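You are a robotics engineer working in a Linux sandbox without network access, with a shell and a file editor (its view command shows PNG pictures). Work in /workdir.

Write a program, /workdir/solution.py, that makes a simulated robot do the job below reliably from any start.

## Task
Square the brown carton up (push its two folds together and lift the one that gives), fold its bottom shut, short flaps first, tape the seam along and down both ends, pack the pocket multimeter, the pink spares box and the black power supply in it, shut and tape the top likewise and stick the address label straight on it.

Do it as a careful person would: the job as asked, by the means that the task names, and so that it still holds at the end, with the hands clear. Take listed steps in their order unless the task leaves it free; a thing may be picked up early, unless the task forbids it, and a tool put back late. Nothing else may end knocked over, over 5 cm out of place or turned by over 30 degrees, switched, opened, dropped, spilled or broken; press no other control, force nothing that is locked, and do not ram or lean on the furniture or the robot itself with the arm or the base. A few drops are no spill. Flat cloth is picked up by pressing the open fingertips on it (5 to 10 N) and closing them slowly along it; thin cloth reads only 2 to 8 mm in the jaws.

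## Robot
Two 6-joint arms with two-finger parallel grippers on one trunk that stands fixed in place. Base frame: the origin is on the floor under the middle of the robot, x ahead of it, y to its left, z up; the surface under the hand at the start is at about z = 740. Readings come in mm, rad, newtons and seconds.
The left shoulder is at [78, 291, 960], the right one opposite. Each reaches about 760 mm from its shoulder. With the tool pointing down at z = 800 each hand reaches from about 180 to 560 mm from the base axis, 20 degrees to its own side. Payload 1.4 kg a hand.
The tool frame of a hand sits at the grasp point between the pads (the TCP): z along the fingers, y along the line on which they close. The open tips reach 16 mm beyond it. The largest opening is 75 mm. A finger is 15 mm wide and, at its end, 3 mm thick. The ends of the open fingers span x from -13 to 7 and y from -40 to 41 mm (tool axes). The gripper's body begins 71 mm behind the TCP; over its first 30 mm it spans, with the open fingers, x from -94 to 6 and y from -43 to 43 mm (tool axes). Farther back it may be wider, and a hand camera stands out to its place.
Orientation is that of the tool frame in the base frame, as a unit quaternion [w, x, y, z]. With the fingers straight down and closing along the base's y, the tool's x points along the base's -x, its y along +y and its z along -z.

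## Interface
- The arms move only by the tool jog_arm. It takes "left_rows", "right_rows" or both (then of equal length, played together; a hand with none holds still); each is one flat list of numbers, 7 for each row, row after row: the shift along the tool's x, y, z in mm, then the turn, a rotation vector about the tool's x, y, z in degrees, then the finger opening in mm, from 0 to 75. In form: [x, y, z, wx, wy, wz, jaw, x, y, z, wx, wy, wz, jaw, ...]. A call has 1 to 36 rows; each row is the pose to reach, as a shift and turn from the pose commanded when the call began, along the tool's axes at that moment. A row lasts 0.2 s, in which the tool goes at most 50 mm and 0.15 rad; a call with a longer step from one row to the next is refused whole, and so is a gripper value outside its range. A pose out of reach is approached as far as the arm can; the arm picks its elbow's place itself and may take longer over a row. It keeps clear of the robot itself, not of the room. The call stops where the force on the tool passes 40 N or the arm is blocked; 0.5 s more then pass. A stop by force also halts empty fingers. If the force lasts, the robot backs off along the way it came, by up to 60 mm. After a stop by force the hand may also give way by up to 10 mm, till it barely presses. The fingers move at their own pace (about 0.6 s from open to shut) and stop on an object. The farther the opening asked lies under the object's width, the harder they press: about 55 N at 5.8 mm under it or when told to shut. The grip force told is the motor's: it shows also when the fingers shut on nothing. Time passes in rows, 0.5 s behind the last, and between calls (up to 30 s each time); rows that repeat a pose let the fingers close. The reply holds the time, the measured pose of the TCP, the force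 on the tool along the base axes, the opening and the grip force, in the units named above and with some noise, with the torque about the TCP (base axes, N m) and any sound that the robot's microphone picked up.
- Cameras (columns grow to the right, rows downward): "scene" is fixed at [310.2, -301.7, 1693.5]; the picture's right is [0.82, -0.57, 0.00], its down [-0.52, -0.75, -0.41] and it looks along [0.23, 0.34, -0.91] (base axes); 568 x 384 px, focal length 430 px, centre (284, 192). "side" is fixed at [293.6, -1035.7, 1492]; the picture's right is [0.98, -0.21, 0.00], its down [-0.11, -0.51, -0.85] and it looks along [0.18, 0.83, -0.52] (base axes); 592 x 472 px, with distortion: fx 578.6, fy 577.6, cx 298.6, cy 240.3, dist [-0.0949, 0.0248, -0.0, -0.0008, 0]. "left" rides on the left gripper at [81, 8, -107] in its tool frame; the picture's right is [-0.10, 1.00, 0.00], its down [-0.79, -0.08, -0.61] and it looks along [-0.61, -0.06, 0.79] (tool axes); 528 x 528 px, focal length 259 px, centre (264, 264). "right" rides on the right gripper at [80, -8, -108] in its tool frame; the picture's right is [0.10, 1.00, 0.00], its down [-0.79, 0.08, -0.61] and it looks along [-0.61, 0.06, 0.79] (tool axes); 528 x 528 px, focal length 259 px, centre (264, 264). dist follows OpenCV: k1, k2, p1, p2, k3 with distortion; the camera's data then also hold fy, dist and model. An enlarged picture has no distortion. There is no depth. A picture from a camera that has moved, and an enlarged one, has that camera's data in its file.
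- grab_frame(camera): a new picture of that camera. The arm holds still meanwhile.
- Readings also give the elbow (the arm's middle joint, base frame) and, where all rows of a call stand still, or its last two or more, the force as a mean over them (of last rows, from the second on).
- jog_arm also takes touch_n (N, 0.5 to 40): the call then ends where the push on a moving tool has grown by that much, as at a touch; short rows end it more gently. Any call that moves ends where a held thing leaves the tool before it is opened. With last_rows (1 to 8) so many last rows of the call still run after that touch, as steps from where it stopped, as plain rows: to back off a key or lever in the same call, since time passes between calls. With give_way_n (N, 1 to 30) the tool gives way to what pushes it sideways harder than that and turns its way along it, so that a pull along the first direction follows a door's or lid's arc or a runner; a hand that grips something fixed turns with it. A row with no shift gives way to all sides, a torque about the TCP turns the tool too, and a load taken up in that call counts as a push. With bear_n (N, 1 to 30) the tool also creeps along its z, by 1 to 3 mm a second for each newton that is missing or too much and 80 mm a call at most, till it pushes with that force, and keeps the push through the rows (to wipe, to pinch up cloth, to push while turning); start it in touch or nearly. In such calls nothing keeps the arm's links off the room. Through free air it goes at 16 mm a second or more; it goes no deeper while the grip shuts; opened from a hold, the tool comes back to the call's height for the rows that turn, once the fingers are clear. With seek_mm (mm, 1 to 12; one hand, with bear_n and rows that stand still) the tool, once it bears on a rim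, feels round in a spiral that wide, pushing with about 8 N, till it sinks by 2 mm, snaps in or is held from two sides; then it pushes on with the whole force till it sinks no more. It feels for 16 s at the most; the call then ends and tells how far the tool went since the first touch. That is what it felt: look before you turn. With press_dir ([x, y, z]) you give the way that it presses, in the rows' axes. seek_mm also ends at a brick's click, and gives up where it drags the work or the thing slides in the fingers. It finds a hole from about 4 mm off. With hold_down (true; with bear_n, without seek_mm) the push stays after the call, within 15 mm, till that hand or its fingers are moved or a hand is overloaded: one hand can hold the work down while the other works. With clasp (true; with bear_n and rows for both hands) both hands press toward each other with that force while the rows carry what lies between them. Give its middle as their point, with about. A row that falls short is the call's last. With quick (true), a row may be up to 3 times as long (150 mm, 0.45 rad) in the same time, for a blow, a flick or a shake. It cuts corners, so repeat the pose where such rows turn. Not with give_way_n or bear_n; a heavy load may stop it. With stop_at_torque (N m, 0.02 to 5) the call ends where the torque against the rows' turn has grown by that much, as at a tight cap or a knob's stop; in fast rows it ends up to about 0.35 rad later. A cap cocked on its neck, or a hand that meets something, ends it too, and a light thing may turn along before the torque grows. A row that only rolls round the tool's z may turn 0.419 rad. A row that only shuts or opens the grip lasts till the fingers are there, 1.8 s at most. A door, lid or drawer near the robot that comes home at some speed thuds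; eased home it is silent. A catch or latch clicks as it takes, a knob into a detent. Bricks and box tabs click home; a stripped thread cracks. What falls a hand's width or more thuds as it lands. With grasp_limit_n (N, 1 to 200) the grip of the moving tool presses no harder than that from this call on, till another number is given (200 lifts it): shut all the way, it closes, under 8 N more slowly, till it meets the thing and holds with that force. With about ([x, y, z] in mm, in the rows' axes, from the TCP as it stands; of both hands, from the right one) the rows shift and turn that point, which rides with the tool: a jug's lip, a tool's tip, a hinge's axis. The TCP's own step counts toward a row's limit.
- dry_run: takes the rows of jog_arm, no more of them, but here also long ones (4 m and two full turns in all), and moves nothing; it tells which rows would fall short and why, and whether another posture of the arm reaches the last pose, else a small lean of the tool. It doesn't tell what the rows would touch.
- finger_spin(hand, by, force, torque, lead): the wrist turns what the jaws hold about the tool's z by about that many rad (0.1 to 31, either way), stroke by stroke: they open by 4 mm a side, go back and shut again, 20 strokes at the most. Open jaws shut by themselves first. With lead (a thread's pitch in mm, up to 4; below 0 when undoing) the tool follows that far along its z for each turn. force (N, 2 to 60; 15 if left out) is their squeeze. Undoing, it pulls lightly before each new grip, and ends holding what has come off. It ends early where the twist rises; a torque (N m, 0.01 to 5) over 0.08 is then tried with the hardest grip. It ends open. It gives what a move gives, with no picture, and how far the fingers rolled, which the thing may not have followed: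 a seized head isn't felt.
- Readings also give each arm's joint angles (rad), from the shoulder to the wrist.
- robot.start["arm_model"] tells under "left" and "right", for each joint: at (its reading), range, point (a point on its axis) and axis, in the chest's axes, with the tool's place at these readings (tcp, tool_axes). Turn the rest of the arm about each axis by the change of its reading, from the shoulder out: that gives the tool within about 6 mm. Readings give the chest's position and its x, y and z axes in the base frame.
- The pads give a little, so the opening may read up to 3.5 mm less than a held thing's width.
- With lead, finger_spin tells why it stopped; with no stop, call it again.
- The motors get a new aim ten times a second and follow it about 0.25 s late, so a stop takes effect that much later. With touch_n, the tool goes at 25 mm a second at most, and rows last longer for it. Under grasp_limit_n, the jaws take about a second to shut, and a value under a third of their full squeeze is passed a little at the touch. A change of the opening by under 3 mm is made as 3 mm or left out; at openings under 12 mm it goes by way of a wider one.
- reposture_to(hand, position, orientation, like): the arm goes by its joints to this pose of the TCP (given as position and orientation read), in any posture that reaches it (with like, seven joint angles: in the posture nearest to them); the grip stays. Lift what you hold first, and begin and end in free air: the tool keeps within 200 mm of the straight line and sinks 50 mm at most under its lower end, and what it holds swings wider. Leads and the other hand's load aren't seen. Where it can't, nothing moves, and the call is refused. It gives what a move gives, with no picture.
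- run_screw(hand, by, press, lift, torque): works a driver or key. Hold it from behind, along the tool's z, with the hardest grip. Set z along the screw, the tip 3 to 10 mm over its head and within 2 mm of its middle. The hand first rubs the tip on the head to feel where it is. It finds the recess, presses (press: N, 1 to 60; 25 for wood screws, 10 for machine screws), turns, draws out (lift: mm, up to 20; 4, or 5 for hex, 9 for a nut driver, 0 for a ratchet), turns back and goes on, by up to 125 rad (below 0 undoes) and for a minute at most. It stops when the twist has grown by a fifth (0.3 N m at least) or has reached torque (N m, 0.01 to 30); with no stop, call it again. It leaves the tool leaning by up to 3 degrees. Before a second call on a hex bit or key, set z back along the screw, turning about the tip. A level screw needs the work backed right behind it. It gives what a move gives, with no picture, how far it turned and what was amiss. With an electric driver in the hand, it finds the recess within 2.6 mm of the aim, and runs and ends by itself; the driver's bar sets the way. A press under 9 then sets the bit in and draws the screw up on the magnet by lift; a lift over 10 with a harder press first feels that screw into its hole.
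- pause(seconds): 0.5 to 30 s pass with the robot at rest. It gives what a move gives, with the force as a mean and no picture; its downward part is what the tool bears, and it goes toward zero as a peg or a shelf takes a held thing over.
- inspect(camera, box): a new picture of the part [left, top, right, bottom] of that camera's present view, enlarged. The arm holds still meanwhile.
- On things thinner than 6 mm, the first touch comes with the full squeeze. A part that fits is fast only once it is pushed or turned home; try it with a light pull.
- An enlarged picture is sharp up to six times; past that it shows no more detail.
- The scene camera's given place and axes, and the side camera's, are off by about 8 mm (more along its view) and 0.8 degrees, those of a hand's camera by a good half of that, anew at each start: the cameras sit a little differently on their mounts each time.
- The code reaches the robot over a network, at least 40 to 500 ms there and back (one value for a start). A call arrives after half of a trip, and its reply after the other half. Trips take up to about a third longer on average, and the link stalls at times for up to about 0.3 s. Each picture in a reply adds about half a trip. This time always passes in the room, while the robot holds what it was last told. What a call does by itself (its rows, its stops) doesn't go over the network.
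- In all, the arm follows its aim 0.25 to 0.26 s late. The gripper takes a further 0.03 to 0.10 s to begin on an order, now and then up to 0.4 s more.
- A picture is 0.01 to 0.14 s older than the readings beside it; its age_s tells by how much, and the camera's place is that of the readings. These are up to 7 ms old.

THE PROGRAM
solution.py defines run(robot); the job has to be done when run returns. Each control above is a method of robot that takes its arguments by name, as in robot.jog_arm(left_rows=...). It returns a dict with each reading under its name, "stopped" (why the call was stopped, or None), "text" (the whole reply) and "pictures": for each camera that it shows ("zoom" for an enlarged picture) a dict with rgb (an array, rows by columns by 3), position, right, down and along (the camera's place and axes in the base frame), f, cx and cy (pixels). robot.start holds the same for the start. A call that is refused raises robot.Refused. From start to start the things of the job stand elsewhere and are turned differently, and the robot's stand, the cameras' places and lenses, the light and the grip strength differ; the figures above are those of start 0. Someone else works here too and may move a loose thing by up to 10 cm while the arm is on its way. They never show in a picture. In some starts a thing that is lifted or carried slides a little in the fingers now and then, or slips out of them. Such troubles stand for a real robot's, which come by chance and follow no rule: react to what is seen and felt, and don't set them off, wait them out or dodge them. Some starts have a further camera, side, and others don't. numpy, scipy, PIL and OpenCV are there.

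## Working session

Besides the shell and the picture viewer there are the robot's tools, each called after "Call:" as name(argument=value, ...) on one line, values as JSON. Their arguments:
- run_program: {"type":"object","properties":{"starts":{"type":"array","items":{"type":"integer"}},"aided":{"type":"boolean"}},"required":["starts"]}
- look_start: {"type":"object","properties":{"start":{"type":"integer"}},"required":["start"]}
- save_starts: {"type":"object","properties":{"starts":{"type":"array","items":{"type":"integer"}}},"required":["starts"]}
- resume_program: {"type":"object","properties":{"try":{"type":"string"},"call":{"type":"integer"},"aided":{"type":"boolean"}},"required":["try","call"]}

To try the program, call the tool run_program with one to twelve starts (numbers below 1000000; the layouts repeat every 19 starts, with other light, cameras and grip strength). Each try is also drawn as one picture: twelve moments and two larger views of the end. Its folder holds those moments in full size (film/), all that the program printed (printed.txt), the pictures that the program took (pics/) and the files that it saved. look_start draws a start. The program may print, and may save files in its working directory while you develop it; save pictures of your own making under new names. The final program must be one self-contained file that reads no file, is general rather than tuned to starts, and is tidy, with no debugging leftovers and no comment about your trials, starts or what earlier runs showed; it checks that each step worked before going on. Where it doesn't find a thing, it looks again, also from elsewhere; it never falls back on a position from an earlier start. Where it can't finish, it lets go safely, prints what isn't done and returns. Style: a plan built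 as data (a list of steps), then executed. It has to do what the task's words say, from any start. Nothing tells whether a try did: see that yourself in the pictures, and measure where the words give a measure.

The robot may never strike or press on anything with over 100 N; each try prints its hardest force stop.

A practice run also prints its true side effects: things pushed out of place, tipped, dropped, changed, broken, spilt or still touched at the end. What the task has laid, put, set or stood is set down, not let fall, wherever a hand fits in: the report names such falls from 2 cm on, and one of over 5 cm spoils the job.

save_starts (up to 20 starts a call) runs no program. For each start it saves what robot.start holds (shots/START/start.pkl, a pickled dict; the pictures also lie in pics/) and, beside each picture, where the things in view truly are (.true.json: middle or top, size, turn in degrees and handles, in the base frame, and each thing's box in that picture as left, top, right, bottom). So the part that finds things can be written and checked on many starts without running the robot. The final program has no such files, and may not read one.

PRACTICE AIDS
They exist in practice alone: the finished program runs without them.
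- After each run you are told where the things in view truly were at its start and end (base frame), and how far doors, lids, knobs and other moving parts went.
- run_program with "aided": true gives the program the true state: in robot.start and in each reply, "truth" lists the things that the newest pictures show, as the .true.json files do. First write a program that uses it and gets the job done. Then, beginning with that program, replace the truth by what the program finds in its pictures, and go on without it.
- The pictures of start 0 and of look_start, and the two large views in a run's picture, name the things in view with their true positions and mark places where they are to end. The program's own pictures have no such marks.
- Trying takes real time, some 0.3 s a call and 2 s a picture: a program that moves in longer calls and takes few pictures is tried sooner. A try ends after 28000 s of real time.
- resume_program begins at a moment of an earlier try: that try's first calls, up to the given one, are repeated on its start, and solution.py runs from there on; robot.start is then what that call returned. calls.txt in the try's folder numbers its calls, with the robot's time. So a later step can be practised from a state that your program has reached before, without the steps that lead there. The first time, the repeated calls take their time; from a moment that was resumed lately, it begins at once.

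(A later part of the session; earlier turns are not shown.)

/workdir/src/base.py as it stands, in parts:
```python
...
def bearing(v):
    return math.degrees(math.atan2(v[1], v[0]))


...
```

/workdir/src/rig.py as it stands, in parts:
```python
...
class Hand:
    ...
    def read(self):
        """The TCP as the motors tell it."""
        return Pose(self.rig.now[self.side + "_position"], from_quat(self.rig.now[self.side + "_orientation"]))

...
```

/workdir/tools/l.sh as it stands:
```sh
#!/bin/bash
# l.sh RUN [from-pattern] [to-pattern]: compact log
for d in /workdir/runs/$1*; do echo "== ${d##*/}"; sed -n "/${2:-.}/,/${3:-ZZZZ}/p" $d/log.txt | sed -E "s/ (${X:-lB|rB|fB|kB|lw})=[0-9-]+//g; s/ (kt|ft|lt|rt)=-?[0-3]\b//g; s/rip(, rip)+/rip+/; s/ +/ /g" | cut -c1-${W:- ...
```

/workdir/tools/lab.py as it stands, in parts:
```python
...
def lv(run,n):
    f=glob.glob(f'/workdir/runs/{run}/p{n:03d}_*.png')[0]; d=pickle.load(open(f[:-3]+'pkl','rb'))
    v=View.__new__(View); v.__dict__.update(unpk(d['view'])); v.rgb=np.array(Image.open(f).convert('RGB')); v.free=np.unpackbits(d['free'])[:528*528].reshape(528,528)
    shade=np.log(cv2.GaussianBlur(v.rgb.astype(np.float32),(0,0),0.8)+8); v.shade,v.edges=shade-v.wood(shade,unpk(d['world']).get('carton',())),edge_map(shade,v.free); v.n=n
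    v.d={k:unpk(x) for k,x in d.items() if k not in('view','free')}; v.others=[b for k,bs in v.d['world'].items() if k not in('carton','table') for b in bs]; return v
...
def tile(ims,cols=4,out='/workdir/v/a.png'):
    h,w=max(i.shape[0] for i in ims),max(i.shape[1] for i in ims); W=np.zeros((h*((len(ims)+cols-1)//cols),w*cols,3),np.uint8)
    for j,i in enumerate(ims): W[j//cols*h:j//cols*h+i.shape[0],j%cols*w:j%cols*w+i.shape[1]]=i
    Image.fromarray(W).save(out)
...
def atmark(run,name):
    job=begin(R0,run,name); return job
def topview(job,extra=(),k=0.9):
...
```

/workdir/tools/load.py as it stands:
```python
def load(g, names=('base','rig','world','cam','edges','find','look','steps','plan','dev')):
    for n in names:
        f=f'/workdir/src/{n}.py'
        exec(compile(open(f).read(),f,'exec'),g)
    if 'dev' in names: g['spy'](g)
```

Call:
run_program(starts=[1,4,9,10,11,12,13], aided=true)

```text
start 1: the program ran to its end; ended at 1430 s after 528 calls; force stops 0; side effects: none; picture: runs/068_start1/film.png
truly, at the start (base frame, mm): brown carton middle [321.0, -202.0, 742.0], turned -101.0 degrees; pocket multimeter middle [311.0, 192.0, 754.0], turned -145.0 degrees; brown carton inside top [280.0, -194.0, 818.0], turned -101.0 degrees; pink spares box middle [278.0, 38.0, 754.0], turned -130.0 degrees; black power supply middle [399.0, -10.0, 755.0], turned 79.0 degrees; address label middle [542.0, 63.0, 815.0], turned -115.0 degrees; brown carton left wall middle [328.0, -167.0, 748.0], turned to 2.0 degrees (shut 90.0, open 0.0); brown carton left bottom flap middle [247.0, -152.0, 748.0], turned to 0.0 degrees (shut 90.0, open 0.0); brown carton front bottom flap middle [237.0, -185.0, 742.0], turned to 0.0 degrees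 (shut 90.0, open 0.0); brown carton left top flap middle [409.0, -183.0, 748.0], turned to 0.0 degrees (shut 90.0, open 0.0); brown carton front top flap middle [406.0, -218.0, 742.0], turned to 0.0 degrees (shut 90.0, open 0.0); brown carton back wall middle [293.0, -349.0, 751.0], turned to 178.0 degrees (shut 90.0, open 0.0); brown carton back bottom flap middle [208.0, -333.0, 751.0], turned to 0.0 degrees (shut 90.0, open 0.0); label feeder middle [566.0, 52.0, 777.0], turned -115.0 degrees; brown carton back top flap middle [378.0, -365.0, 751.0], turned to 0.0 degrees (shut 90.0, open 0.0); brown carton right wall middle [286.0, -384.0, 744.0], turned to 2.0 degrees (shut 90.0, open 0.0)
truly, at the end (base frame, mm): brown carton middle [480.0, -122.0, 790.0], turned -59.0 degrees; pocket multimeter middle [377.0, -189.0, 762.0], turned -151.0 degrees; brown carton inside top [414.0, -161.0, 748.0], turned -59.0 degrees; pink spares box middle [426.0, -113.0, 761.0], turned -149.0 degrees; black power supply middle [469.0, -198.0, 762.0], turned 32.0 degrees; address label middle [444.0, -148.0, 840.0], turned -149.0 degrees; brown carton back top flap middle [384.0, -186.0, 838.0], turned to 90.2 degrees (shut 90.0, open 0.0); brown carton right top flap middle [452.0, -228.0, 834.0], turned to 90.0 degrees (shut 90.0, open 0.0); brown carton back wall middle [351.0, -205.0, 790.0], turned to 92.5 degrees (shut 90.0, open 0.0); brown carton front top flap middle [447.0, -141.0, 838.0], turned to 90.3 degrees (shut 90.0, open 0.0); brown carton left top flap middle [380.0, -99.0, 834.0], turned to 90.0 degrees (shut 90.0, open 0.0); brown carton right wall middle [473.0, -260.0, 790.0], turned to 87.5 degrees (shut 90.0, open 0.0); brown carton back bottom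 flap middle [384.0, -186.0, 742.0], turned to 90.0 degrees (shut 90.0, open 0.0); brown carton right bottom flap middle [452.0, -228.0, 745.0], turned to 89.7 degrees (shut 90.0, open 0.0); brown carton left wall middle [359.0, -67.0, 790.0], turned to 87.5 degrees (shut 90.0, open 0.0); brown carton front bottom flap middle [447.0, -141.0, 742.0], turned to 90.0 degrees (shut 90.0, open 0.0)
truly, parts that move: brown carton left wall turns from 90 (shut) to 0 (open) degrees: 2 at the start, 2 to 135 on the way, 87.5 at the end; brown carton left bottom flap turns from 90 (shut) to 0 (open) degrees: 0 at the start, 0 to 152.2 on the way, 89.7 at the end; brown carton front bottom flap turns from 90 (shut) to 0 (open) degrees: 0 at the start, -7.6 to 90.3 on the way, 90 at the end; brown carton left top flap turns from 90 (shut) to 0 (open) degrees: 0 at the start, 0 to 139.8 on the way, 90 at the end; brown carton front top flap turns from 90 (shut) to 0 (open) degrees: 0 at the start, -1.7 to 90.4 on the way, 90.3 at the end; brown carton back wall turns from 90 (shut) to 0 (open) degrees: 178 at the start, 45 to 178 on the way, 92.5 at the end; brown carton back bottom flap turns from 90 (shut) to 0 (open) degrees: 0 at the start, -2.2 to 90.4 on the way, 90 at the end; brown carton back top flap turns from 90 (shut) to 0 (open) degrees: 0 at the start, -0.9 to 90.3 on the way, 90.2 at the end

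start 4: the program ran to its end; ended at 1991 s after 764 calls; force stops 0; side effects: none; picture: runs/068_start4/film.png
truly, at the start (base frame, mm): brown carton middle [326.0, -242.0, 742.0], turned -75.0 degrees; pocket multimeter middle [271.0, 73.0, 754.0], turned 87.0 degrees; brown carton inside top [285.0, -253.0, 818.0], turned -75.0 degrees; pink spares box middle [249.0, -14.0, 754.0], turned -81.0 degrees; black power supply middle [408.0, 108.0, 755.0], turned 172.0 degrees; address label middle [492.0, 10.0, 815.0], turned -82.0 degrees; brown carton left wall middle [317.0, -209.0, 748.0], turned to 2.0 degrees (shut 90.0, open 0.0); brown carton left bottom flap middle [237.0, -230.0, 748.0], turned to 0.0 degrees (shut 90.0, open 0.0); brown carton front bottom flap middle [242.0, -265.0, 742.0], turned to 0.0 degrees (shut 90.0, open 0.0); brown carton left top flap middle [396.0, -187.0, 748.0], turned to 0.0 degrees (shut 90.0, open 0.0); brown carton front top flap middle [409.0, -220.0, 742.0], turned to 0.0 degrees (shut 90.0, open 0.0); brown carton back wall middle [365.0, -387.0, 751.0], turned to 178.0 degrees (shut 90.0, open 0.0); brown carton back bottom flap middle [282.0, -410.0, 751.0], turned to 0.0 degrees (shut 90.0, open 0.0); brown carton back top flap middle [448.0, -365.0, 751.0], turned to 0.0 degrees (shut 90.0, open 0.0); brown carton right bottom flap middle [295.0, -443.0, 744.0], turned to -0.0 degrees (shut 90.0, open 0.0); brown carton right top flap middle [454.0, -400.0, 744.0], turned to -0.0 degrees (shut 90.0, open 0.0)
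truly, at the end (base frame, mm): brown carton middle [493.0, -133.0, 790.0], turned -60.0 degrees; pocket multimeter middle [389.0, -201.0, 762.0], turned 30.0 degrees; brown carton inside top [426.0, -171.0, 748.0], turned -60.0 degrees; pink spares box middle [432.0, -125.0, 761.0], turned -150.0 degrees; address label middle [455.0, -158.0, 840.0], turned -150.0 degrees; brown carton back top flap middle [396.0, -196.0, 838.0], turned to 90.2 degrees (shut 90.0, open 0.0); brown carton right top flap middle [463.0, -239.0, 834.0], turned to 90.0 degrees (shut 90.0, open 0.0); brown carton left top flap middle [393.0, -109.0, 834.0], turned to 90.0 degrees (shut 90.0, open 0.0); brown carton back wall middle [363.0, -214.0, 790.0], turned to 92.5 degrees (shut 90.0, open 0.0); brown carton front top flap middle [460.0, -152.0, 838.0], turned to 90.3 degrees (shut 90.0, open 0.0); brown carton right wall middle [483.0, -271.0, 790.0], turned to 87.5 degrees (shut 90.0, open 0.0); brown carton left wall middle [372.0, -77.0, 790.0], turned to 87.5 degrees (shut 90.0, open 0.0); brown carton right bottom flap middle [463.0, -239.0, 745.0], turned to 89.7 degrees (shut 90.0, open 0.0); brown carton back bottom flap middle [396.0, -196.0, 742.0], turned to 90.0 degrees (shut 90.0, open 0.0); brown carton left bottom flap middle [393.0, -109.0, 745.0], turned to 89.7 degrees (shut 90.0, open 0.0); brown carton front bottom flap middle [460.0, -152.0, 742.0], turned to 90.0 degrees (shut 90.0, open 0.0)
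truly, parts that move: brown carton left wall turns from 90 (shut) to 0 (open) degrees: 2 at the start, 2 to 135 on the way, 87.5 at the end; brown carton left bottom flap turns from 90 (shut) to 0 (open) degrees: 0 at the start, 0 to 151.1 on the way, 89.7 at the end; brown carton front bottom flap turns from 90 (shut) to 0 (open) degrees: 0 at the start, -9.5 to 90.4 on the way, 90 at the end; brown carton left top flap turns from 90 (shut) to 0 (open) degrees: 0 at the start, 0 to 139.8 on the way, 90 at the end; brown carton front top flap turns from 90 (shut) to 0 (open) degrees: 0 at the start, -2 to 90.4 on the way, 90.3 at the end; brown carton back wall turns from 90 (shut) to 0 (open) degrees: 178 at the start, 45 to 178 on the way, 92.5 at the end; brown carton back bottom flap turns from 90 (shut) to 0 (open) degrees: 0 at the start, -2.1 to 90.4 on the way, 90 at the end; brown carton back top flap turns from 90 (shut) to 0 (open) degrees: 0 at the start, 0 to 90.3 on the way, 90.2 at the end
look the table over: the pictures do not agree
look the table over: the pictures do not agree
pack the pocket multimeter: the carton has been moved
pack the pink spares box: a hand was stopped: stopped in row 6 (left hand): the held thing left the tool; the commanded pose is now the measured one

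start 9: the program ran to its end; ended at 1553 s after 588 calls; force stops 0; side effects: none; picture: runs/068_start9/film.png
truly, at the start (base frame, mm): brown carton middle [349.0, -237.0, 742.0], turned -84.0 degrees; pocket multimeter middle [390.0, 99.0, 754.0], turned 103.0 degrees; brown carton inside top [307.0, -241.0, 818.0], turned -84.0 degrees; pink spares box middle [222.0, -18.0, 754.0], turned 26.0 degrees; black power supply middle [363.0, -24.0, 755.0], turned 116.0 degrees; address label middle [498.0, 63.0, 815.0], turned -88.0 degrees; brown carton left wall middle [346.0, -202.0, 748.0], turned to 2.0 degrees (shut 90.0, open 0.0); brown carton left bottom flap middle [263.0, -210.0, 748.0], turned to 0.0 degrees (shut 90.0, open 0.0); brown carton front bottom flap middle [263.0, -245.0, 742.0], turned to 0.0 degrees (shut 90.0, open 0.0); brown carton left top flap middle [428.0, -194.0, 748.0], turned to 0.0 degrees (shut 90.0, open 0.0); brown carton front top flap middle [435.0, -228.0, 742.0], turned to 0.0 degrees (shut 90.0, open 0.0); brown carton back wall middle [364.0, -386.0, 751.0], turned to 178.0 degrees (shut 90.0, open 0.0); brown carton back bottom flap middle [278.0, -394.0, 751.0], turned to 0.0 degrees (shut 90.0, open 0.0); brown carton back top flap middle [450.0, -377.0, 751.0], turned to 0.0 degrees (shut 90.0, open 0.0); brown carton right wall middle [367.0, -421.0, 744.0], turned to 2.0 degrees (shut 90.0, open 0.0); brown carton right bottom flap middle [285.0, -429.0, 744.0], turned to -0.0 degrees (shut 90.0, open 0.0)
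truly, at the end (base frame, mm): brown carton middle [496.0, -127.0, 790.0], turned -61.0 degrees; pocket multimeter middle [390.0, -190.0, 762.0], turned 29.0 degrees; brown carton inside top [429.0, -165.0, 748.0], turned -61.0 degrees; pink spares box middle [438.0, -119.0, 761.0], turned 28.0 degrees; black power supply middle [481.0, -201.0, 762.0], turned 29.0 degrees; address label middle [458.0, -152.0, 840.0], turned -149.0 degrees; brown carton back top flap middle [398.0, -187.0, 838.0], turned to 90.2 degrees (shut 90.0, open 0.0); brown carton right top flap middle [466.0, -231.0, 834.0], turned to 90.0 degrees (shut 90.0, open 0.0); brown carton front top flap middle [463.0, -146.0, 838.0], turned to 90.3 degrees (shut 90.0, open 0.0); brown carton back wall middle [365.0, -206.0, 790.0], turned to 91.7 degrees (shut 90.0, open 0.0); brown carton left top flap middle [395.0, -102.0, 834.0], turned to 90.0 degrees (shut 90.0, open 0.0); brown carton right wall middle [485.0, -264.0, 790.0], turned to 88.3 degrees (shut 90.0, open 0.0); brown carton back bottom flap middle [398.0, -187.0, 742.0], turned to 90.0 degrees (shut 90.0, open 0.0); brown carton right bottom flap middle [466.0, -231.0, 745.0], turned to 89.7 degrees (shut 90.0, open 0.0); brown carton left wall middle [375.0, -69.0, 790.0], turned to 88.3 degrees (shut 90.0, open 0.0); brown carton front bottom flap middle [463.0, -146.0, 742.0], turned to 90.0 degrees (shut 90.0, open 0.0)
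truly, parts that move: brown carton left wall turns from 90 (shut) to 0 (open) degrees: 2 at the start, 2 to 135 on the way, 88.3 at the end; brown carton left bottom flap turns from 90 (shut) to 0 (open) degrees: 0 at the start, 0 to 152.3 on the way, 89.7 at the end; brown carton front bottom flap turns from 90 (shut) to 0 (open) degrees: 0 at the start, -9.7 to 90.4 on the way, 90 at the end; brown carton left top flap turns from 90 (shut) to 0 (open) degrees: 0 at the start, 0 to 139.8 on the way, 90 at the end; brown carton front top flap turns from 90 (shut) to 0 (open) degrees: 0 at the start, -1.8 to 90.3 on the way, 90.3 at the end; brown carton back wall turns from 90 (shut) to 0 (open) degrees: 178 at the start, 45 to 178 on the way, 91.7 at the end; brown carton back bottom flap turns from 90 (shut) to 0 (open) degrees: 0 at the start, -2.5 to 90.4 on the way, 90 at the end; brown carton back top flap turns from 90 (shut) to 0 (open) degrees: 0 at the start, -9 to 90.3 on the way, 90.2 at the end
pack the pocket multimeter: the pocket multimeter is not in the fingers
press the label down: a hand was stopped: out of reach

start 10: the program ran to its end; ended at 1470 s after 555 calls; force stops 0; side effects: none; picture: runs/068_start10/film.png
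truly, at the start (base frame, mm): brown carton middle [430.0, -145.0, 742.0], turned -79.0 degrees; pocket multimeter middle [382.0, 202.0, 754.0], turned -12.0 degrees; brown carton inside top [389.0, -154.0, 818.0], turned -79.0 degrees; pink spares box middle [331.0, 70.0, 754.0], turned -5.0 degrees; black power supply middle [424.0, 75.0, 755.0], turned 140.0 degrees; address label middle [557.0, 225.0, 815.0], turned -106.0 degrees; brown carton left bottom flap middle [343.0, -127.0, 748.0], turned to 0.0 degrees (shut 90.0, open 0.0); brown carton front bottom flap middle [346.0, -162.0, 742.0], turned to 0.0 degrees (shut 90.0, open 0.0); brown carton left wall middle [423.0, -111.0, 748.0], turned to 2.0 degrees (shut 90.0, open 0.0); brown carton left top flap middle [504.0, -95.0, 748.0], turned to 0.0 degrees (shut 90.0, open 0.0); brown carton front top flap middle [515.0, -129.0, 742.0], turned to 0.0 degrees (shut 90.0, open 0.0); brown carton back bottom flap middle [374.0, -309.0, 751.0], turned to 0.0 degrees (shut 90.0, open 0.0); brown carton back wall middle [459.0, -293.0, 751.0], turned to 178.0 degrees (shut 90.0, open 0.0); label feeder middle [582.0, 218.0, 777.0], turned -106.0 degrees; brown carton right bottom flap middle [385.0, -343.0, 744.0], turned to -0.0 degrees (shut 90.0, open 0.0); brown carton right wall middle [466.0, -327.0, 744.0], turned to 2.0 degrees (shut 90.0, open 0.0)
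truly, at the end (base frame, mm): brown carton middle [488.0, -123.0, 790.0], turned -59.0 degrees; pocket multimeter middle [385.0, -192.0, 762.0], turned -149.0 degrees; brown carton inside top [422.0, -162.0, 748.0], turned -59.0 degrees; pink spares box middle [428.0, -117.0, 761.0], turned -148.0 degrees; black power supply middle [478.0, -202.0, 762.0], turned 33.0 degrees; address label middle [450.0, -149.0, 840.0], turned -148.0 degrees; brown carton back top flap middle [392.0, -188.0, 838.0], turned to 90.2 degrees (shut 90.0, open 0.0); brown carton right top flap middle [460.0, -229.0, 834.0], turned to 90.0 degrees (shut 90.0, open 0.0); brown carton front top flap middle [455.0, -143.0, 838.0], turned to 90.3 degrees (shut 90.0, open 0.0); brown carton left top flap middle [387.0, -101.0, 834.0], turned to 90.0 degrees (shut 90.0, open 0.0); brown carton back wall middle [360.0, -208.0, 790.0], turned to 92.5 degrees (shut 90.0, open 0.0); brown carton right wall middle [481.0, -261.0, 790.0], turned to 87.5 degrees (shut 90.0, open 0.0); brown carton left wall middle [366.0, -70.0, 790.0], turned to 87.5 degrees (shut 90.0, open 0.0); brown carton back bottom flap middle [392.0, -188.0, 742.0], turned to 90.0 degrees (shut 90.0, open 0.0); brown carton right bottom flap middle [460.0, -229.0, 745.0], turned to 89.7 degrees (shut 90.0, open 0.0); brown carton left bottom flap middle [387.0, -101.0, 745.0], turned to 89.7 degrees (shut 90.0, open 0.0)
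truly, parts that move: brown carton left bottom flap turns from 90 (shut) to 0 (open) degrees: 0 at the start, 0 to 151.6 on the way, 89.7 at the end; brown carton front bottom flap turns from 90 (shut) to 0 (open) degrees: 0 at the start, -9.6 to 90.4 on the way, 90 at the end; brown carton left wall turns from 90 (shut) to 0 (open) degrees: 2 at the start, 2 to 135 on the way, 87.5 at the end; brown carton left top flap turns from 90 (shut) to 0 (open) degrees: 0 at the start, -0.7 to 139.7 on the way, 90 at the end; brown carton front top flap turns from 90 (shut) to 0 (open) degrees: 0 at the start, -1.7 to 90.3 on the way, 90.3 at the end; brown carton back bottom flap turns from 90 (shut) to 0 (open) degrees: 0 at the start, -1.9 to 90.3 on the way, 90 at the end; brown carton back wall turns from 90 (shut) to 0 (open) degrees: 178 at the start, 45 to 178 on the way, 92.5 at the end; brown carton right bottom flap turns from 90 (shut) to 0 (open) degrees: -0 at the start, -0 to 139.7 on the way, 89.7 at the end

start 11: the program ran to its end; ended at 225 s after 102 calls; force stops 0; side effects: none; picture: runs/068_start11/film.png
truly, at the start (base frame, mm): brown carton middle [275.0, -179.0, 742.0], turned -56.0 degrees; pocket multimeter middle [227.0, 108.0, 754.0], turned -95.0 degrees; brown carton inside top [240.0, -203.0, 818.0], turned -56.0 degrees; pink spares box middle [227.0, 11.0, 754.0], turned -176.0 degrees; black power supply middle [521.0, 86.0, 755.0], turned -67.0 degrees; address label middle [339.0, 60.0, 815.0], turned -84.0 degrees; label feeder middle [365.0, 63.0, 777.0], turned -84.0 degrees; brown carton back wall middle [359.0, -304.0, 751.0], turned to 178.0 degrees (shut 90.0, open 0.0); brown carton left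 wall middle [255.0, -150.0, 748.0], turned to 2.0 degrees (shut 90.0, open 0.0); brown carton back top flap middle [430.0, -255.0, 751.0], turned to 0.0 degrees (shut 90.0, open 0.0); brown carton front top flap middle [346.0, -131.0, 742.0], turned to 0.0 degrees (shut 90.0, open 0.0); brown carton left top flap middle [323.0, -104.0, 748.0], turned to 0.0 degrees (shut 90.0, open 0.0); brown carton back bottom flap middle [288.0, -352.0, 751.0], turned to 0.0 degrees (shut 90.0, open 0.0); brown carton front bottom flap middle [203.0, -228.0, 742.0], turned to 0.0 degrees (shut 90.0, open 0.0); brown carton left bottom flap middle [187.0, -197.0, 748.0], turned to 0.0 degrees (shut 90.0, open 0.0); carton leaflet middle [703.0, -235.0, 873.0], turned -84.0 degrees
truly, at the end (base frame, mm): pocket multimeter middle [227.0, 108.0, 754.0], turned -95.0 degrees; brown carton inside top [240.0, -203.0, 818.0], turned -56.0 degrees; pink spares box middle [227.0, 11.0, 754.0], turned -176.0 degrees; black power supply middle [521.0, 86.0, 755.0], turned -67.0 degrees; address label middle [339.0, 60.0, 815.0], turned -84.0 degrees; brown carton back bottom flap middle [288.0, -352.0, 751.0], turned to 0.0 degrees (shut 90.0, open 0.0); blue tape gun middle [433.0, -599.0, 769.0], turned 1.0 degrees; brown carton back wall middle [359.0, -304.0, 751.0], turned to 178.0 degrees (shut 90.0, open 0.0); brown carton back top flap middle [430.0, -255.0, 751.0], turned to 0.0 degrees (shut 90.0, open 0.0); brown carton front bottom flap middle [203.0, -228.0, 742.0], turned to 0.0 degrees (shut 90.0, open 0.0); brown carton left bottom flap middle [187.0, -197.0, 748.0], turned to 0.0 degrees (shut 90.0, open 0.0); label feeder middle [365.0, 63.0, 777.0], turned -84.0 degrees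; brown carton left wall middle [255.0, -150.0, 748.0], turned to 2.0 degrees (shut 90.0, open 0.0); brown carton front top flap middle [346.0, -131.0, 742.0], turned to 0.0 degrees (shut 90.0, open 0.0)
truly, parts that move: brown carton back wall turns from 90 (shut) to 0 (open) degrees: 178 at the start, 178 to 178 on the way, 178 at the end; brown carton left wall turns from 90 (shut) to 0 (open) degrees: 2 at the start, 2 to 2 on the way, 2 at the end; brown carton back top flap turns from 90 (shut) to 0 (open) degrees: 0 at the start, 0 to 0 on the way, 0 at the end; brown carton front top flap turns from 90 (shut) to 0 (open) degrees: 0 at the start, 0 to 0 on the way, 0 at the end; brown carton left top flap turns from 90 (shut) to 0 (open) degrees: 0 at the start, 0 to 0 on the way, 0 at the end; brown carton back bottom flap turns from 90 (shut) to 0 (open) degrees: 0 at the start, 0 to 0 on the way, 0 at the end; brown carton front bottom flap turns from 90 (shut) to 0 (open) degrees: 0 at the start, 0 to 0 on the way, 0 at the end; brown carton left bottom flap turns from 90 (shut) to 0 (open) degrees: 0 at the start, 0 to 0 on the way, 0 at the end
lay the tape gun ready: the tape gun is out of reach
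lay the tape gun ready: the tape gun is out of reach
lay the tape gun ready: the tape gun is out of reach
lay the tape gun ready: the tape gun is out of reach
lay the tape gun ready: the tape gun is out of reach
lay the tape gun ready: the tape gun is out of reach

start 12: the program ran to its end; ended at 799 s after 351 calls; force stops 0; side effects: none; picture: runs/068_start12/film.png
truly, at the start (base frame, mm): brown carton middle [520.0, -192.0, 742.0], turned -90.0 degrees; pocket multimeter middle [448.0, 5.0, 754.0], turned 91.0 degrees; brown carton inside top [478.0, -192.0, 818.0], turned -90.0 degrees; pink spares box middle [451.0, 190.0, 754.0], turned -126.0 degrees; black power supply middle [654.0, -39.0, 755.0], turned -83.0 degrees; address label middle [637.0, 93.0, 815.0], turned -100.0 degrees; brown carton front bottom flap middle [434.0, -191.0, 742.0], turned to 0.0 degrees (shut 90.0, open 0.0); brown carton left bottom flap middle [437.0, -156.0, 748.0], turned to 0.0 degrees (shut 90.0, open 0.0); brown carton back bottom flap middle [433.0, -341.0, 751.0], turned to 0.0 degrees (shut 90.0, open 0.0); brown carton left wall middle [520.0, -156.0, 748.0], turned to 2.0 degrees (shut 90.0, open 0.0); brown carton right bottom flap middle [437.0, -376.0, 744.0], turned to -0.0 degrees (shut 90.0, open 0.0); brown carton back wall middle [520.0, -341.0, 751.0], turned to 178.0 degrees (shut 90.0, open 0.0); brown carton right wall middle [519.0, -377.0, 744.0], turned to 2.0 degrees (shut 90.0, open 0.0); brown carton left top flap middle [602.0, -157.0, 748.0], turned to 0.0 degrees (shut 90.0, open 0.0); brown carton front top flap middle [606.0, -192.0, 742.0], turned to 0.0 degrees (shut 90.0, open 0.0); brown carton back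 top flap middle [606.0, -342.0, 751.0], turned to 0.0 degrees (shut 90.0, open 0.0)
truly, at the end (base frame, mm): brown carton middle [520.0, -192.0, 742.0], turned -90.0 degrees; pocket multimeter middle [556.0, 208.0, 754.0], turned 50.0 degrees; brown carton inside top [478.0, -192.0, 818.0], turned -90.0 degrees; pink spares box middle [451.0, 190.0, 754.0], turned -126.0 degrees; black power supply middle [562.0, 47.0, 783.0], turned -107.0 degrees; address label middle [637.0, 93.0, 820.0], turned -100.0 degrees; label feeder middle [662.0, 89.0, 777.0], turned -100.0 degrees; brown carton left bottom flap middle [437.0, -156.0, 748.0], turned to 0.0 degrees (shut 90.0, open 0.0); brown carton front bottom flap middle [434.0, -191.0, 742.0], turned to 0.0 degrees (shut 90.0, open 0.0); brown carton left wall middle [520.0, -156.0, 748.0], turned to 2.0 degrees (shut 90.0, open 0.0); brown carton left top flap middle [602.0, -157.0, 748.0], turned to 0.0 degrees (shut 90.0, open 0.0); brown carton front top flap middle [606.0, -192.0, 742.0], turned to 0.0 degrees (shut 90.0, open 0.0); brown carton back bottom flap middle [433.0, -341.0, 751.0], turned to 0.0 degrees (shut 90.0, open 0.0); brown carton back wall middle [520.0, -341.0, 751.0], turned to 178.0 degrees (shut 90.0, open 0.0); brown carton right bottom flap middle [437.0, -376.0, 744.0], turned to -0.0 degrees (shut 90.0, open 0.0); brown carton right wall middle [519.0, -377.0, 744.0], turned to 2.0 degrees (shut 90.0, open 0.0)
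truly, parts that move: brown carton front bottom flap turns from 90 (shut) to 0 (open) degrees: 0 at the start, 0 to 0 on the way, 0 at the end; brown carton left bottom flap turns from 90 (shut) to 0 (open) degrees: 0 at the start, 0 to 0 on the way, 0 at the end; brown carton back bottom flap turns from 90 (shut) to 0 (open) degrees: 0 at the start, 0 to 0 on the way, 0 at the end; brown carton left wall turns from 90 (shut) to 0 (open) degrees: 2 at the start, 2 to 2 on the way, 2 at the end; brown carton right bottom flap turns from 90 (shut) to 0 (open) degrees: -0 at the start, -0 to -0 on the way, -0 at the end; brown carton back wall turns from 90 (shut) to 0 (open) degrees: 178 at the start, 178 to 178 on the way, 178 at the end; brown carton right wall turns from 90 (shut) to 0 (open) degrees: 2 at the start, 2 to 2 on the way, 2 at the end; brown carton left top flap turns from 90 (shut) to 0 (open) degrees: 0 at the start, 0 to 0 on the way, 0 at the end
make room: a hand was stopped: stopped in row 8 (left hand): the force on the tool changed by as much as was asked; the commanded pose now lies on the row's line, as far along as the tool got
make room: the black power supply is not to be seen
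make room: the black power supply is not to be seen
make room: the black power supply is not to be seen
make room: the black power supply is not to be seen
make room: the black power supply is not to be seen

start 13: the program ran to its end; ended at 1608 s after 603 calls; force stops 0; side effects: none; picture: runs/068_start13/film.png
truly, at the start (base frame, mm): brown carton middle [434.0, -144.0, 742.0], turned -100.0 degrees; pocket multimeter middle [395.0, 242.0, 754.0], turned -9.0 degrees; brown carton inside top [393.0, -137.0, 818.0], turned -100.0 degrees; pink spares box middle [491.0, 78.0, 754.0], turned 16.0 degrees; black power supply middle [551.0, 206.0, 755.0], turned 130.0 degrees; address label middle [708.0, 63.0, 815.0], turned -95.0 degrees; brown carton left bottom flap middle [360.0, -95.0, 748.0], turned to 0.0 degrees (shut 90.0, open 0.0); brown carton front bottom flap middle [349.0, -129.0, 742.0], turned to 0.0 degrees (shut 90.0, open 0.0); brown carton left wall middle [441.0, -110.0, 748.0], turned to 2.0 degrees (shut 90.0, open 0.0); brown carton back bottom flap middle [322.0, -276.0, 751.0], turned to 0.0 degrees (shut 90.0, open 0.0); brown carton left top flap middle [522.0, -125.0, 748.0], turned to 0.0 degrees (shut 90.0, open 0.0); brown carton back wall middle [407.0, -292.0, 751.0], turned to 178.0 degrees (shut 90.0, open 0.0); brown carton front top flap middle [519.0, -160.0, 742.0], turned to 0.0 degrees (shut 90.0, open 0.0); brown carton right bottom flap middle [320.0, -311.0, 744.0], turned to -0.0 degrees (shut 90.0, open 0.0); brown carton right wall middle [401.0, -326.0, 744.0], turned to 2.0 degrees (shut 90.0, open 0.0); brown carton back top flap middle [492.0, -307.0, 751.0], turned to 0.0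 degrees (shut 90.0, open 0.0)
truly, at the end (base frame, mm): brown carton middle [489.0, -120.0, 790.0], turned -59.0 degrees; pocket multimeter middle [387.0, -191.0, 762.0], turned -149.0 degrees; brown carton inside top [423.0, -159.0, 748.0], turned -59.0 degrees; pink spares box middle [431.0, -114.0, 761.0], turned -149.0 degrees; black power supply middle [477.0, -196.0, 762.0], turned 33.0 degrees; address label middle [448.0, -145.0, 840.0], turned -148.0 degrees; brown carton left top flap middle [388.0, -98.0, 834.0], turned to 90.0 degrees (shut 90.0, open 0.0); brown carton front top flap middle [456.0, -140.0, 838.0], turned to 90.3 degrees (shut 90.0, open 0.0); brown carton back top flap middle [392.0, -184.0, 838.0], turned to 90.2 degrees (shut 90.0, open 0.0); brown carton right top flap middle [461.0, -226.0, 834.0], turned to 90.0 degrees (shut 90.0, open 0.0); brown carton left wall middle [367.0, -66.0, 790.0], turned to 88.0 degrees (shut 90.0, open 0.0); brown carton back wall middle [360.0, -203.0, 790.0], turned to 92.0 degrees (shut 90.0, open 0.0); brown carton left bottom flap middle [388.0, -98.0, 745.0], turned to 89.7 degrees (shut 90.0, open 0.0); brown carton front bottom flap middle [456.0, -140.0, 742.0], turned to 90.0 degrees (shut 90.0, open 0.0); brown carton back bottom flap middle [392.0, -184.0, 742.0], turned to 90.0 degrees (shut 90.0, open 0.0); brown carton right wall middle [481.0, -258.0, 790.0], turned to 88.0 degrees (shut 90.0, open 0.0)
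truly, parts that move: brown carton left bottom flap turns from 90 (shut) to 0 (open) degrees: 0 at the start, 0 to 152.2 on the way, 89.7 at the end; brown carton front bottom flap turns from 90 (shut) to 0 (open) degrees: 0 at the start, -7.1 to 90.4 on the way, 90 at the end; brown carton left wall turns from 90 (shut) to 0 (open) degrees: 2 at the start, 2 to 135 on the way, 88 at the end; brown carton back bottom flap turns from 90 (shut) to 0 (open) degrees: 0 at the start, -1.8 to 90.4 on the way, 90 at the end; brown carton left top flap turns from 90 (shut) to 0 (open) degrees: 0 at the start, 0 to 139.7 on the way, 90 at the end; brown carton back wall turns from 90 (shut) to 0 (open) degrees: 178 at the start, 45 to 178 on the way, 92 at the end; brown carton front top flap turns from 90 (shut) to 0 (open) degrees: 0 at the start, -1.7 to 90.4 on the way, 90.3 at the end; brown carton right bottom flap turns from 90 (shut) to 0 (open) degrees: -0 at the start, -0 to 140.4 on the way, 89.7 at the end
pack the pink spares box: the pink spares box is not in the fingers
```

```bash
cd /workdir; for k in 1 4 9 10 13; do echo "== $k"; grep -E 'TROUBLE|^carry|^aside|^label|survey edge|!!' runs/068_start$k/log.txt | sed -E 's/ lm.*//' | cut -c1-190; done; W=150 tools/l.sh 068_start11 . 'trouble1'; W=150 tools/l.sh 068_start12 . 'trouble2'
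```

```text
== 1
survey edge 162.0 320.0 worst 1.6
carry [0. 0. 0.] 0.8 6.2 
aside [-82.   57.  175.5] 0.0 3.7 19.3 100.4 rip, rip
carry [ 0.  0. 15.] 0.0 0.0 
aside [-82.  57. 103.] -0.1 5.7 21.4 20.7 rip, rip, rip
label 80.9 [-1.2  1.5 -2.4] [0.  0.  1.2] [-2.6  3.   0.7] 
== 4
TROUBLE survey the pictures do not agree @
TROUBLE survey the pictures do not agree @
survey edge 154.0 322.0 worst 1.5
carry [ 30.  30. -10.] 2.7 63.8 
aside [-82.   57.  175.5] -0.0 5.1 19.3 99.9 rip, rip
carry [  0.  30. -10.] 16.3 73.4 
TROUBLE pm the carton has been moved @pack:699
   !! call 511 stopped in row 6 (left hand): the held thing left the tool; the commanded pose is now the measured one []
TROUBLE pp a hand was stopped: stopped in row 6 (left hand): the held thing left the tool; the commanded pose is now the measured one @pack:694>hand_over:686>shift_item:212>shift:144>pick_up
aside [-82.  57. 103.] -0.2 6.2 22.5 15.8 rip, rip, rip
label 90.2 [-1.4  0.2 -1.3] [ 0.   0.  -0.9] [-1.6  1.2  0.5] 
== 9
survey edge 152.0 322.0 worst 3.0
carry [  0.   0. -10.] 1.2 48.0 
aside [-82.   57.  175.5] 0.0 4.2 19.3 99.5 rip, rip, rip
carry [0. 0. 0.] 0.8 2.6 
TROUBLE pm the pocket multimeter is not in the fingers @pack:696>pick_up:102
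aside [-82.  57. 103.] -0.2 7.0 13.9 27.1 rip, rip, rip
   !! call 560 None ['left hand out of reach, approached as far as the arm can: row 34 (row 34: the arm would meet the other arm; short by 10.0 mm and 0.017 rad)']
TROUBLE label a hand was stopped: out of reach @press_label:843
   !! call 564 None ['left hand out of reach, approached as far as the arm can: row 1 (row 1: the arm would meet the other arm; short by 8.0 mm and 0.0 rad)']
label 82.8 [0.9 0.7 0.3] [0.  0.  0.9] [-0.6 -0.3  0.7] 
== 10
survey edge 256.0 420.0 worst 3.2
carry [ 0.  0. 15.] 0.0 0.0 
aside [-82.   57.  175.5] 0.0 4.6 19.3 145.6 rip, rip, rip
carry [ 0.  0. 15.] 0.0 0.0 
aside [-82.  57. 103.] 0.0 5.1 21.2 78.8 rip, rip, rip
label 77.5 [0.2 1.4 0.4] [0.  0.  0.1] [-0.2  0.6  0.5] 
== 13
survey edge 298.0 368.0 worst 2.9
carry [ 0.  0. 15.] 0.0 0.0 
aside [-82.   57.  175.5] -0.0 3.9 19.9 132.4 rip, rip, rip
carry [ 0.  0. 15.] 0.0 0.0 
TROUBLE pp the pink spares box is not in the fingers @pack:696>pick_up:102
aside [-82.  57. 103.] 0.0 4.8 21.2 146.9 rip, rip, rip
label 82.2 [ 2.2 -4.5 -0. ] [0.  0.  1.5] [0.1 0.8 0.2] 
== 068_start11
survey edge 152.0 368.0 worst 3.7
MARK survey call 61 t=141
MARK share call 61 t=141
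TROUBLE gun the tape gun is out of reach @lay_gun_ready:254>shift_gun:244
 at lm0,0,0 F0,0,1 rm0,0,0 F1,-1,1 C 275 -179 742 -56 0
MARK trouble1 call 62 t=141
TROUBLE gun the tape gun is out of reach @lay_gun_ready:254>shift_gun:244
 at lm-1,-1,-1 F2,0,2 rm0,-1,-1 F0,0,-1 C 275 -179 742 -56 0
MARK trouble2 call 70 t=180
TROUBLE gun the tape gun is out of reach @lay_gun_ready:254>shift_gun:244
 at lm0,-1,2 F0,0,1 rm1,1,0 F-1,0,1 C 275 -179 742 -56 0
MARK trouble3 call 78 t=191
TROUBLE gun the tape gun is out of reach @lay_gun_ready:254>shift_gun:244
 at lm-1,1,-1 F0,0,1 rm-1,0,0 F0,0,1 C 275 -179 742 -56 0
MARK trouble4 call 86 t=202
TROUBLE gun the tape gun is out of reach @lay_gun_ready:254>shift_gun:244
 at lm-1,-1,-1 F0,0,1 rm2,1,0 F0,0,2 C 275 -179 742 -56 0
MARK trouble5 call 94 t=213
TROUBLE gun the tape gun is out of reach @lay_gun_ready:254>shift_gun:244
 at lm0,-1,0 F0,0,1 rm0,1,1 F1,0,1 C 275 -179 742 -56 0
MARK trouble6 call 102 t=223
== 068_start12
survey edge 352.0 330.0 worst 4.1
MARK survey call 61 t=148
MARK share call 61 t=148
 see gun p29 e0.68 c0.74 d0.4 moved [1.9 0.2] err [ 1.6 -2.8] 0.7
took tape gun 21.8 lm-1,0,0 F1,0,0 rm0,0,1 F0,0,1 C 520 -192 742 -90 0
held 51.8 [ 2.4 -0. 0.3] 1.1 lm-1,0,0 F1,0,0 rm3,-2,4 F1,-1,-5 C 520 -192 742 -90 0
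held 48.6 [ 2.3 -0.4 -0.1] 0.7 lm-1,0,0 F1,0,0 rm1,-3,0 F1,-1,-4 C 520 -192 742 -90 0
 see gun p32 e0.70 c0.75 d0.4 moved [3.8 0.2] err [ 1.2 -3.5] 0.4
MARK gun call 76 t=204
 see multimeter p33 e0.53 c0.39 d0.2 moved [0.4 0.2] err [ 1.6 -1.3] -0.4
 !! call 82 stopped in row 8 (left hand): the force on the tool changed by as much as was asked; the commanded pose now lies on the row's line, as far
TROUBLE room a hand was stopped: stopped in row 8 (left hand): the force on the tool changed by as much as was asked; the commanded pose now lies on t
 at lm0,0,0 F0,2,3 rm2,0,0 F-1,1,-2 C 520 -192 742 -90 0
MARK trouble1 call 83 t=222
 see multimeter p35 e0.31 c0.19 d0.4 UNSURE moved [57.4 2.3] err [ 2.9 -5.3] 3.9
 see multimeter p35 e0.61 c0.54 d0.3 moved [60.9 1.9] err [ 3.2 -0.8] -0.3
 see multimeter p37 e0.51 c0.40 d0.2 moved [0.8 0.7] err [ 3.9 -1.1] -1.0
took pocket multimeter 56.0 lm0,-1,0 F0,0,2 rm2,0,0 F1,0,0 C 520 -192 742 -90 0
held 81.1 [-2.1 1.5 1.9] 0.9 lm1,0,-2 F0,0,-3 rm2,0,0 F0,0,0 C 520 -192 742 -90 0
held 85.1 [-0. 0.4 -0. ] 0.4 lm2,1,1 F-1,0,-1 rm2,0,0 F0,0,0 C 520 -192 742 -90 0
 see multimeter p40 e0.39 c0.53 d0.2 moved [0.7 0.2] err [-1. -0.5] -0.2
 see multimeter p40 e0.39 c0.53 d0.2 moved [0.7 0.2] err [-1. -0.5] -0.2
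 see supply p41 e0.71 c0.69 d0.3 moved [3.9 0.6] err [-2.4 1.9] -0.2
took black power supply 47.4 lm0,0,0 F-1,1,0 rm1,-1,0 F0,0,0 C 520 -192 742 -90 0
held 74.0 [-1.6 0.5 0.6] -0.1 lm0,1,-2 F3,-2,-3 rm1,-1,0 F0,0,0 C 520 -192 742 -90 0
held 41.4 [ 1.1 -0.5 -0.1] 0.5 lm-1,0,-2 F1,-1,-1 rm1,-1,0 F0,0,0 C 520 -192 742 -90 0
 see supply p44 e0.30 c0.53 d0.4 moved [ 3.7 13.6] err [-29.5 0.6] 3.1
 see supply p44 e0.32 c0.47 d0.3 moved [17.9 14.7] err [-15.2 1.6] 2.0
 see supply p45 e0.11 c0.34 d1.2 UNSURE moved [34.1 19.1] err [ 0.5 -4.4] -2.5
 see supply p44 e0.18 c0.44 d0.6 UNSURE moved [42.5 35.3] err [ 8.3 -8.2] -18.6
 see supply p46 e0.56 c0.43 d0.8 moved [44.8 20.2] err [11.6 -0.7] -3.5
 see supply p44 e0.21 c0.47 d0.5 UNSURE moved [42.8 33.6] err [ 8.8 -7.5] -16.9
 see supply p47 e0.58 c0.43 d0.8 moved [44.5 18.6] err [11.2 -1.1] -2.0
 see supply p44 e0.39 c0.43 d0.3 moved [43.5 20.7] err [10.3 -1.1] -4.0
TROUBLE room the black power supply is not to be seen @make_room:230>move_aside:227>shift_item:212>shift:145>put_down:128
 at lm1,0,2 F-1,0,0 rm1,2,1 F0,0,0 C 520 -192 742 -90 0
MARK trouble2 call 159 t=381
 see supply p63 e0.09 c0.35 d0.6 UNSURE moved [25.8 3.4] err [-7.7 -3.2] 20.0
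 see supply p63 e0.02 c0.26 d1.6 UNSURE moved [1.1 0.6] err [-32.1 1.1] 16.0
 see supply p65 e0.32 c0.41 d0.6 moved [43. 15.9] err [9.9 0.7] 0.8
 see supply p63 e0.28 c0.50 d0.5 moved [42.8 25.7] err [ 9.3 -4.5] -9.1
 see supply p67 e0.33 c0.46 d0.6 moved [44.5 13.6] err [11.3 1. ] 3.1
 see supply p69 e0.20 c0.51 d0.5 UNSURE moved [40.8 15.7] err [7.7 1.6] 0.9
TROUBLE room the black power supply is not to be seen @
 at lm0,0,1 F0,0,0 rm1,-1,1 F-2,-1,0 C 520 -192 742 -90 0
MARK trouble3 call 207 t=480
 see supply p84 e0.24 c0.62 d0.5 UNSURE moved [41.9 10.3] err [8.7 3.6] 6.4
 see supply p84 e0.25 c0.62 d0.5 UNSURE moved [42.6 9.7] err [9.4 3.8] 7.0
 see supply p86 e0.29 c0.53 d0.6 moved [42.4 18.1] err [9.2 0.9] -1.4
 see supply p84 e0.24 c0.59 d0.5 UNSURE moved [42.2 11.3] err [9. 3.4] 5.4
 see supply p88 e0.38 c0.54 d0.5 moved [40.6 12. ] err [7.4 2.5] 4.7
TROUBLE room the black power supply is not to be seen @
 at lm-1,0,-1 F0,0,0 rm1,0,1 F0,-1,1 C 520 -192 742 -90 0
MARK trouble4 call 255 t=588
 see supply p105 e0.08 c0.52 d0.9 UNSURE moved [43. 9.6] err [9.6 5.7] 7.1
 see supply p105 e0.26 c0.49 d0.6 UNSURE moved [42.7 35.3] err [ 8.6 -8.3] -18.6
 see supply p107 e0.14 c0.29 d1.5 UNSURE moved [9.4 0. ] err [-36.6 -7.8] 16.7
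 see supply p105 e0.22 c0.50 d0.5 UNSURE moved [42.3 35. ] err [ 7.9 -9.1] -18.4
 see supply p109 e0.05 c0.36 d1.5 UNSURE moved [50.9 18.6] err [ 13.8 -18.7] -2.0
 see supply p105 e0.04 c0.19 d1.1 UNSURE moved [3.5 2.5] err [-31.1 -1.9] 14.2
 see supply p111 e0.21 c0.46 d0.6 UNSURE moved [43.4 20.7] err [10.2 -1.1] -4.0
 see supply p105 e0.00 c0.21 d1.0 UNSURE moved [1. 4.3] err [-33.2 -0.1] 12.4
TROUBLE room the black power supply is not to be seen @
 at lm1,2,2 F1,0,0 rm1,0,1 F-2,0,-1 C 520 -192 742 -90 0
MARK trouble5 call 303 t=685
 see supply p126 e0.19 c0.38 d0.5 UNSURE moved [38.4 8.6] err [5.2 2.5] 8.1
 see supply p126 e0.30 c0.56 d0.6 moved [44.8 27. ] err [11.2 -4.9] -10.4
 see supply p128 e0.28 c0.35 d0.7 moved [29.9 10. ] err [-3.3 0.9] 6.7
 see supply p126 e0.34 c0.41 d0.4 moved [44.4 13.2] err [11.2 1.4] 3.5
 see supply p130 e0.20 c0.53 d0.7 UNSURE moved [43.5 2.2] err [9.8 7.7] 18.8
 see supply p126 e0.11 c0.27 d0.9 UNSURE moved [4.7 3.6] err [-30.9 -3.2] 13.1
 see supply p126 e0.27 c0.57 d0.3 UNSURE moved [42.9 22. ] err [ 9.6 -3.1] -5.3
TROUBLE room the black power supply is not to be seen @
 at lm0,0,1 F0,0,0 rm0,-1,0 F2,0,0 C 520 -192 742 -90 0
MARK trouble6 call 351 t=795
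```

```bash
cd /workdir; python3 - <<'EOF'
exec(open('/workdir/tools/lab.py').read())
ims=[]
for n in (41,42,43,44,46):
    v=lv('068_start12',n); t=v.d['truth'].get('black power supply'); print(n,t and {k:t[k] for k in t if k in('centre','yaw','tilt')}, v.d['truth']['address label']['centre'])
    ims.append(cv2.resize(v.rgb,(400,400)))
job=atmark('068_start12','trouble2'); print(job.places[SUPPLY].p,bearing(job.places[SUPPLY].R[:,0]),job.places[LABEL].p,bearing(job.places[LABEL].R[:,0]))
ims.append(cv2.resize(topview(job)[:,50:650],(400,400)))
tile(ims,3)
EOF
```

```text
41 {'centre': [654.0, -39.0, 755.0], 'yaw': -83.0, 'tilt': 0} [637.0, 93.0, 815.0]
42 {'centre': [653.0, -37.0, 823.0], 'yaw': -84.0, 'tilt': 3} [637.0, 93.0, 815.0]
43 {'centre': [533.0, 57.0, 823.0], 'yaw': -88.0, 'tilt': 18} [637.0, 93.0, 815.0]
44 {'centre': [562.0, 47.0, 783.0], 'yaw': -107.0, 'tilt': 66} [637.0, 93.0, 820.0]
46 {'centre': [562.0, 47.0, 783.0], 'yaw': -107.0, 'tilt': 66} [637.0, 93.0, 820.0]
[537.  60. 740.] 0.0 [643.5  97.4 740. ] -99.50185245709382
```

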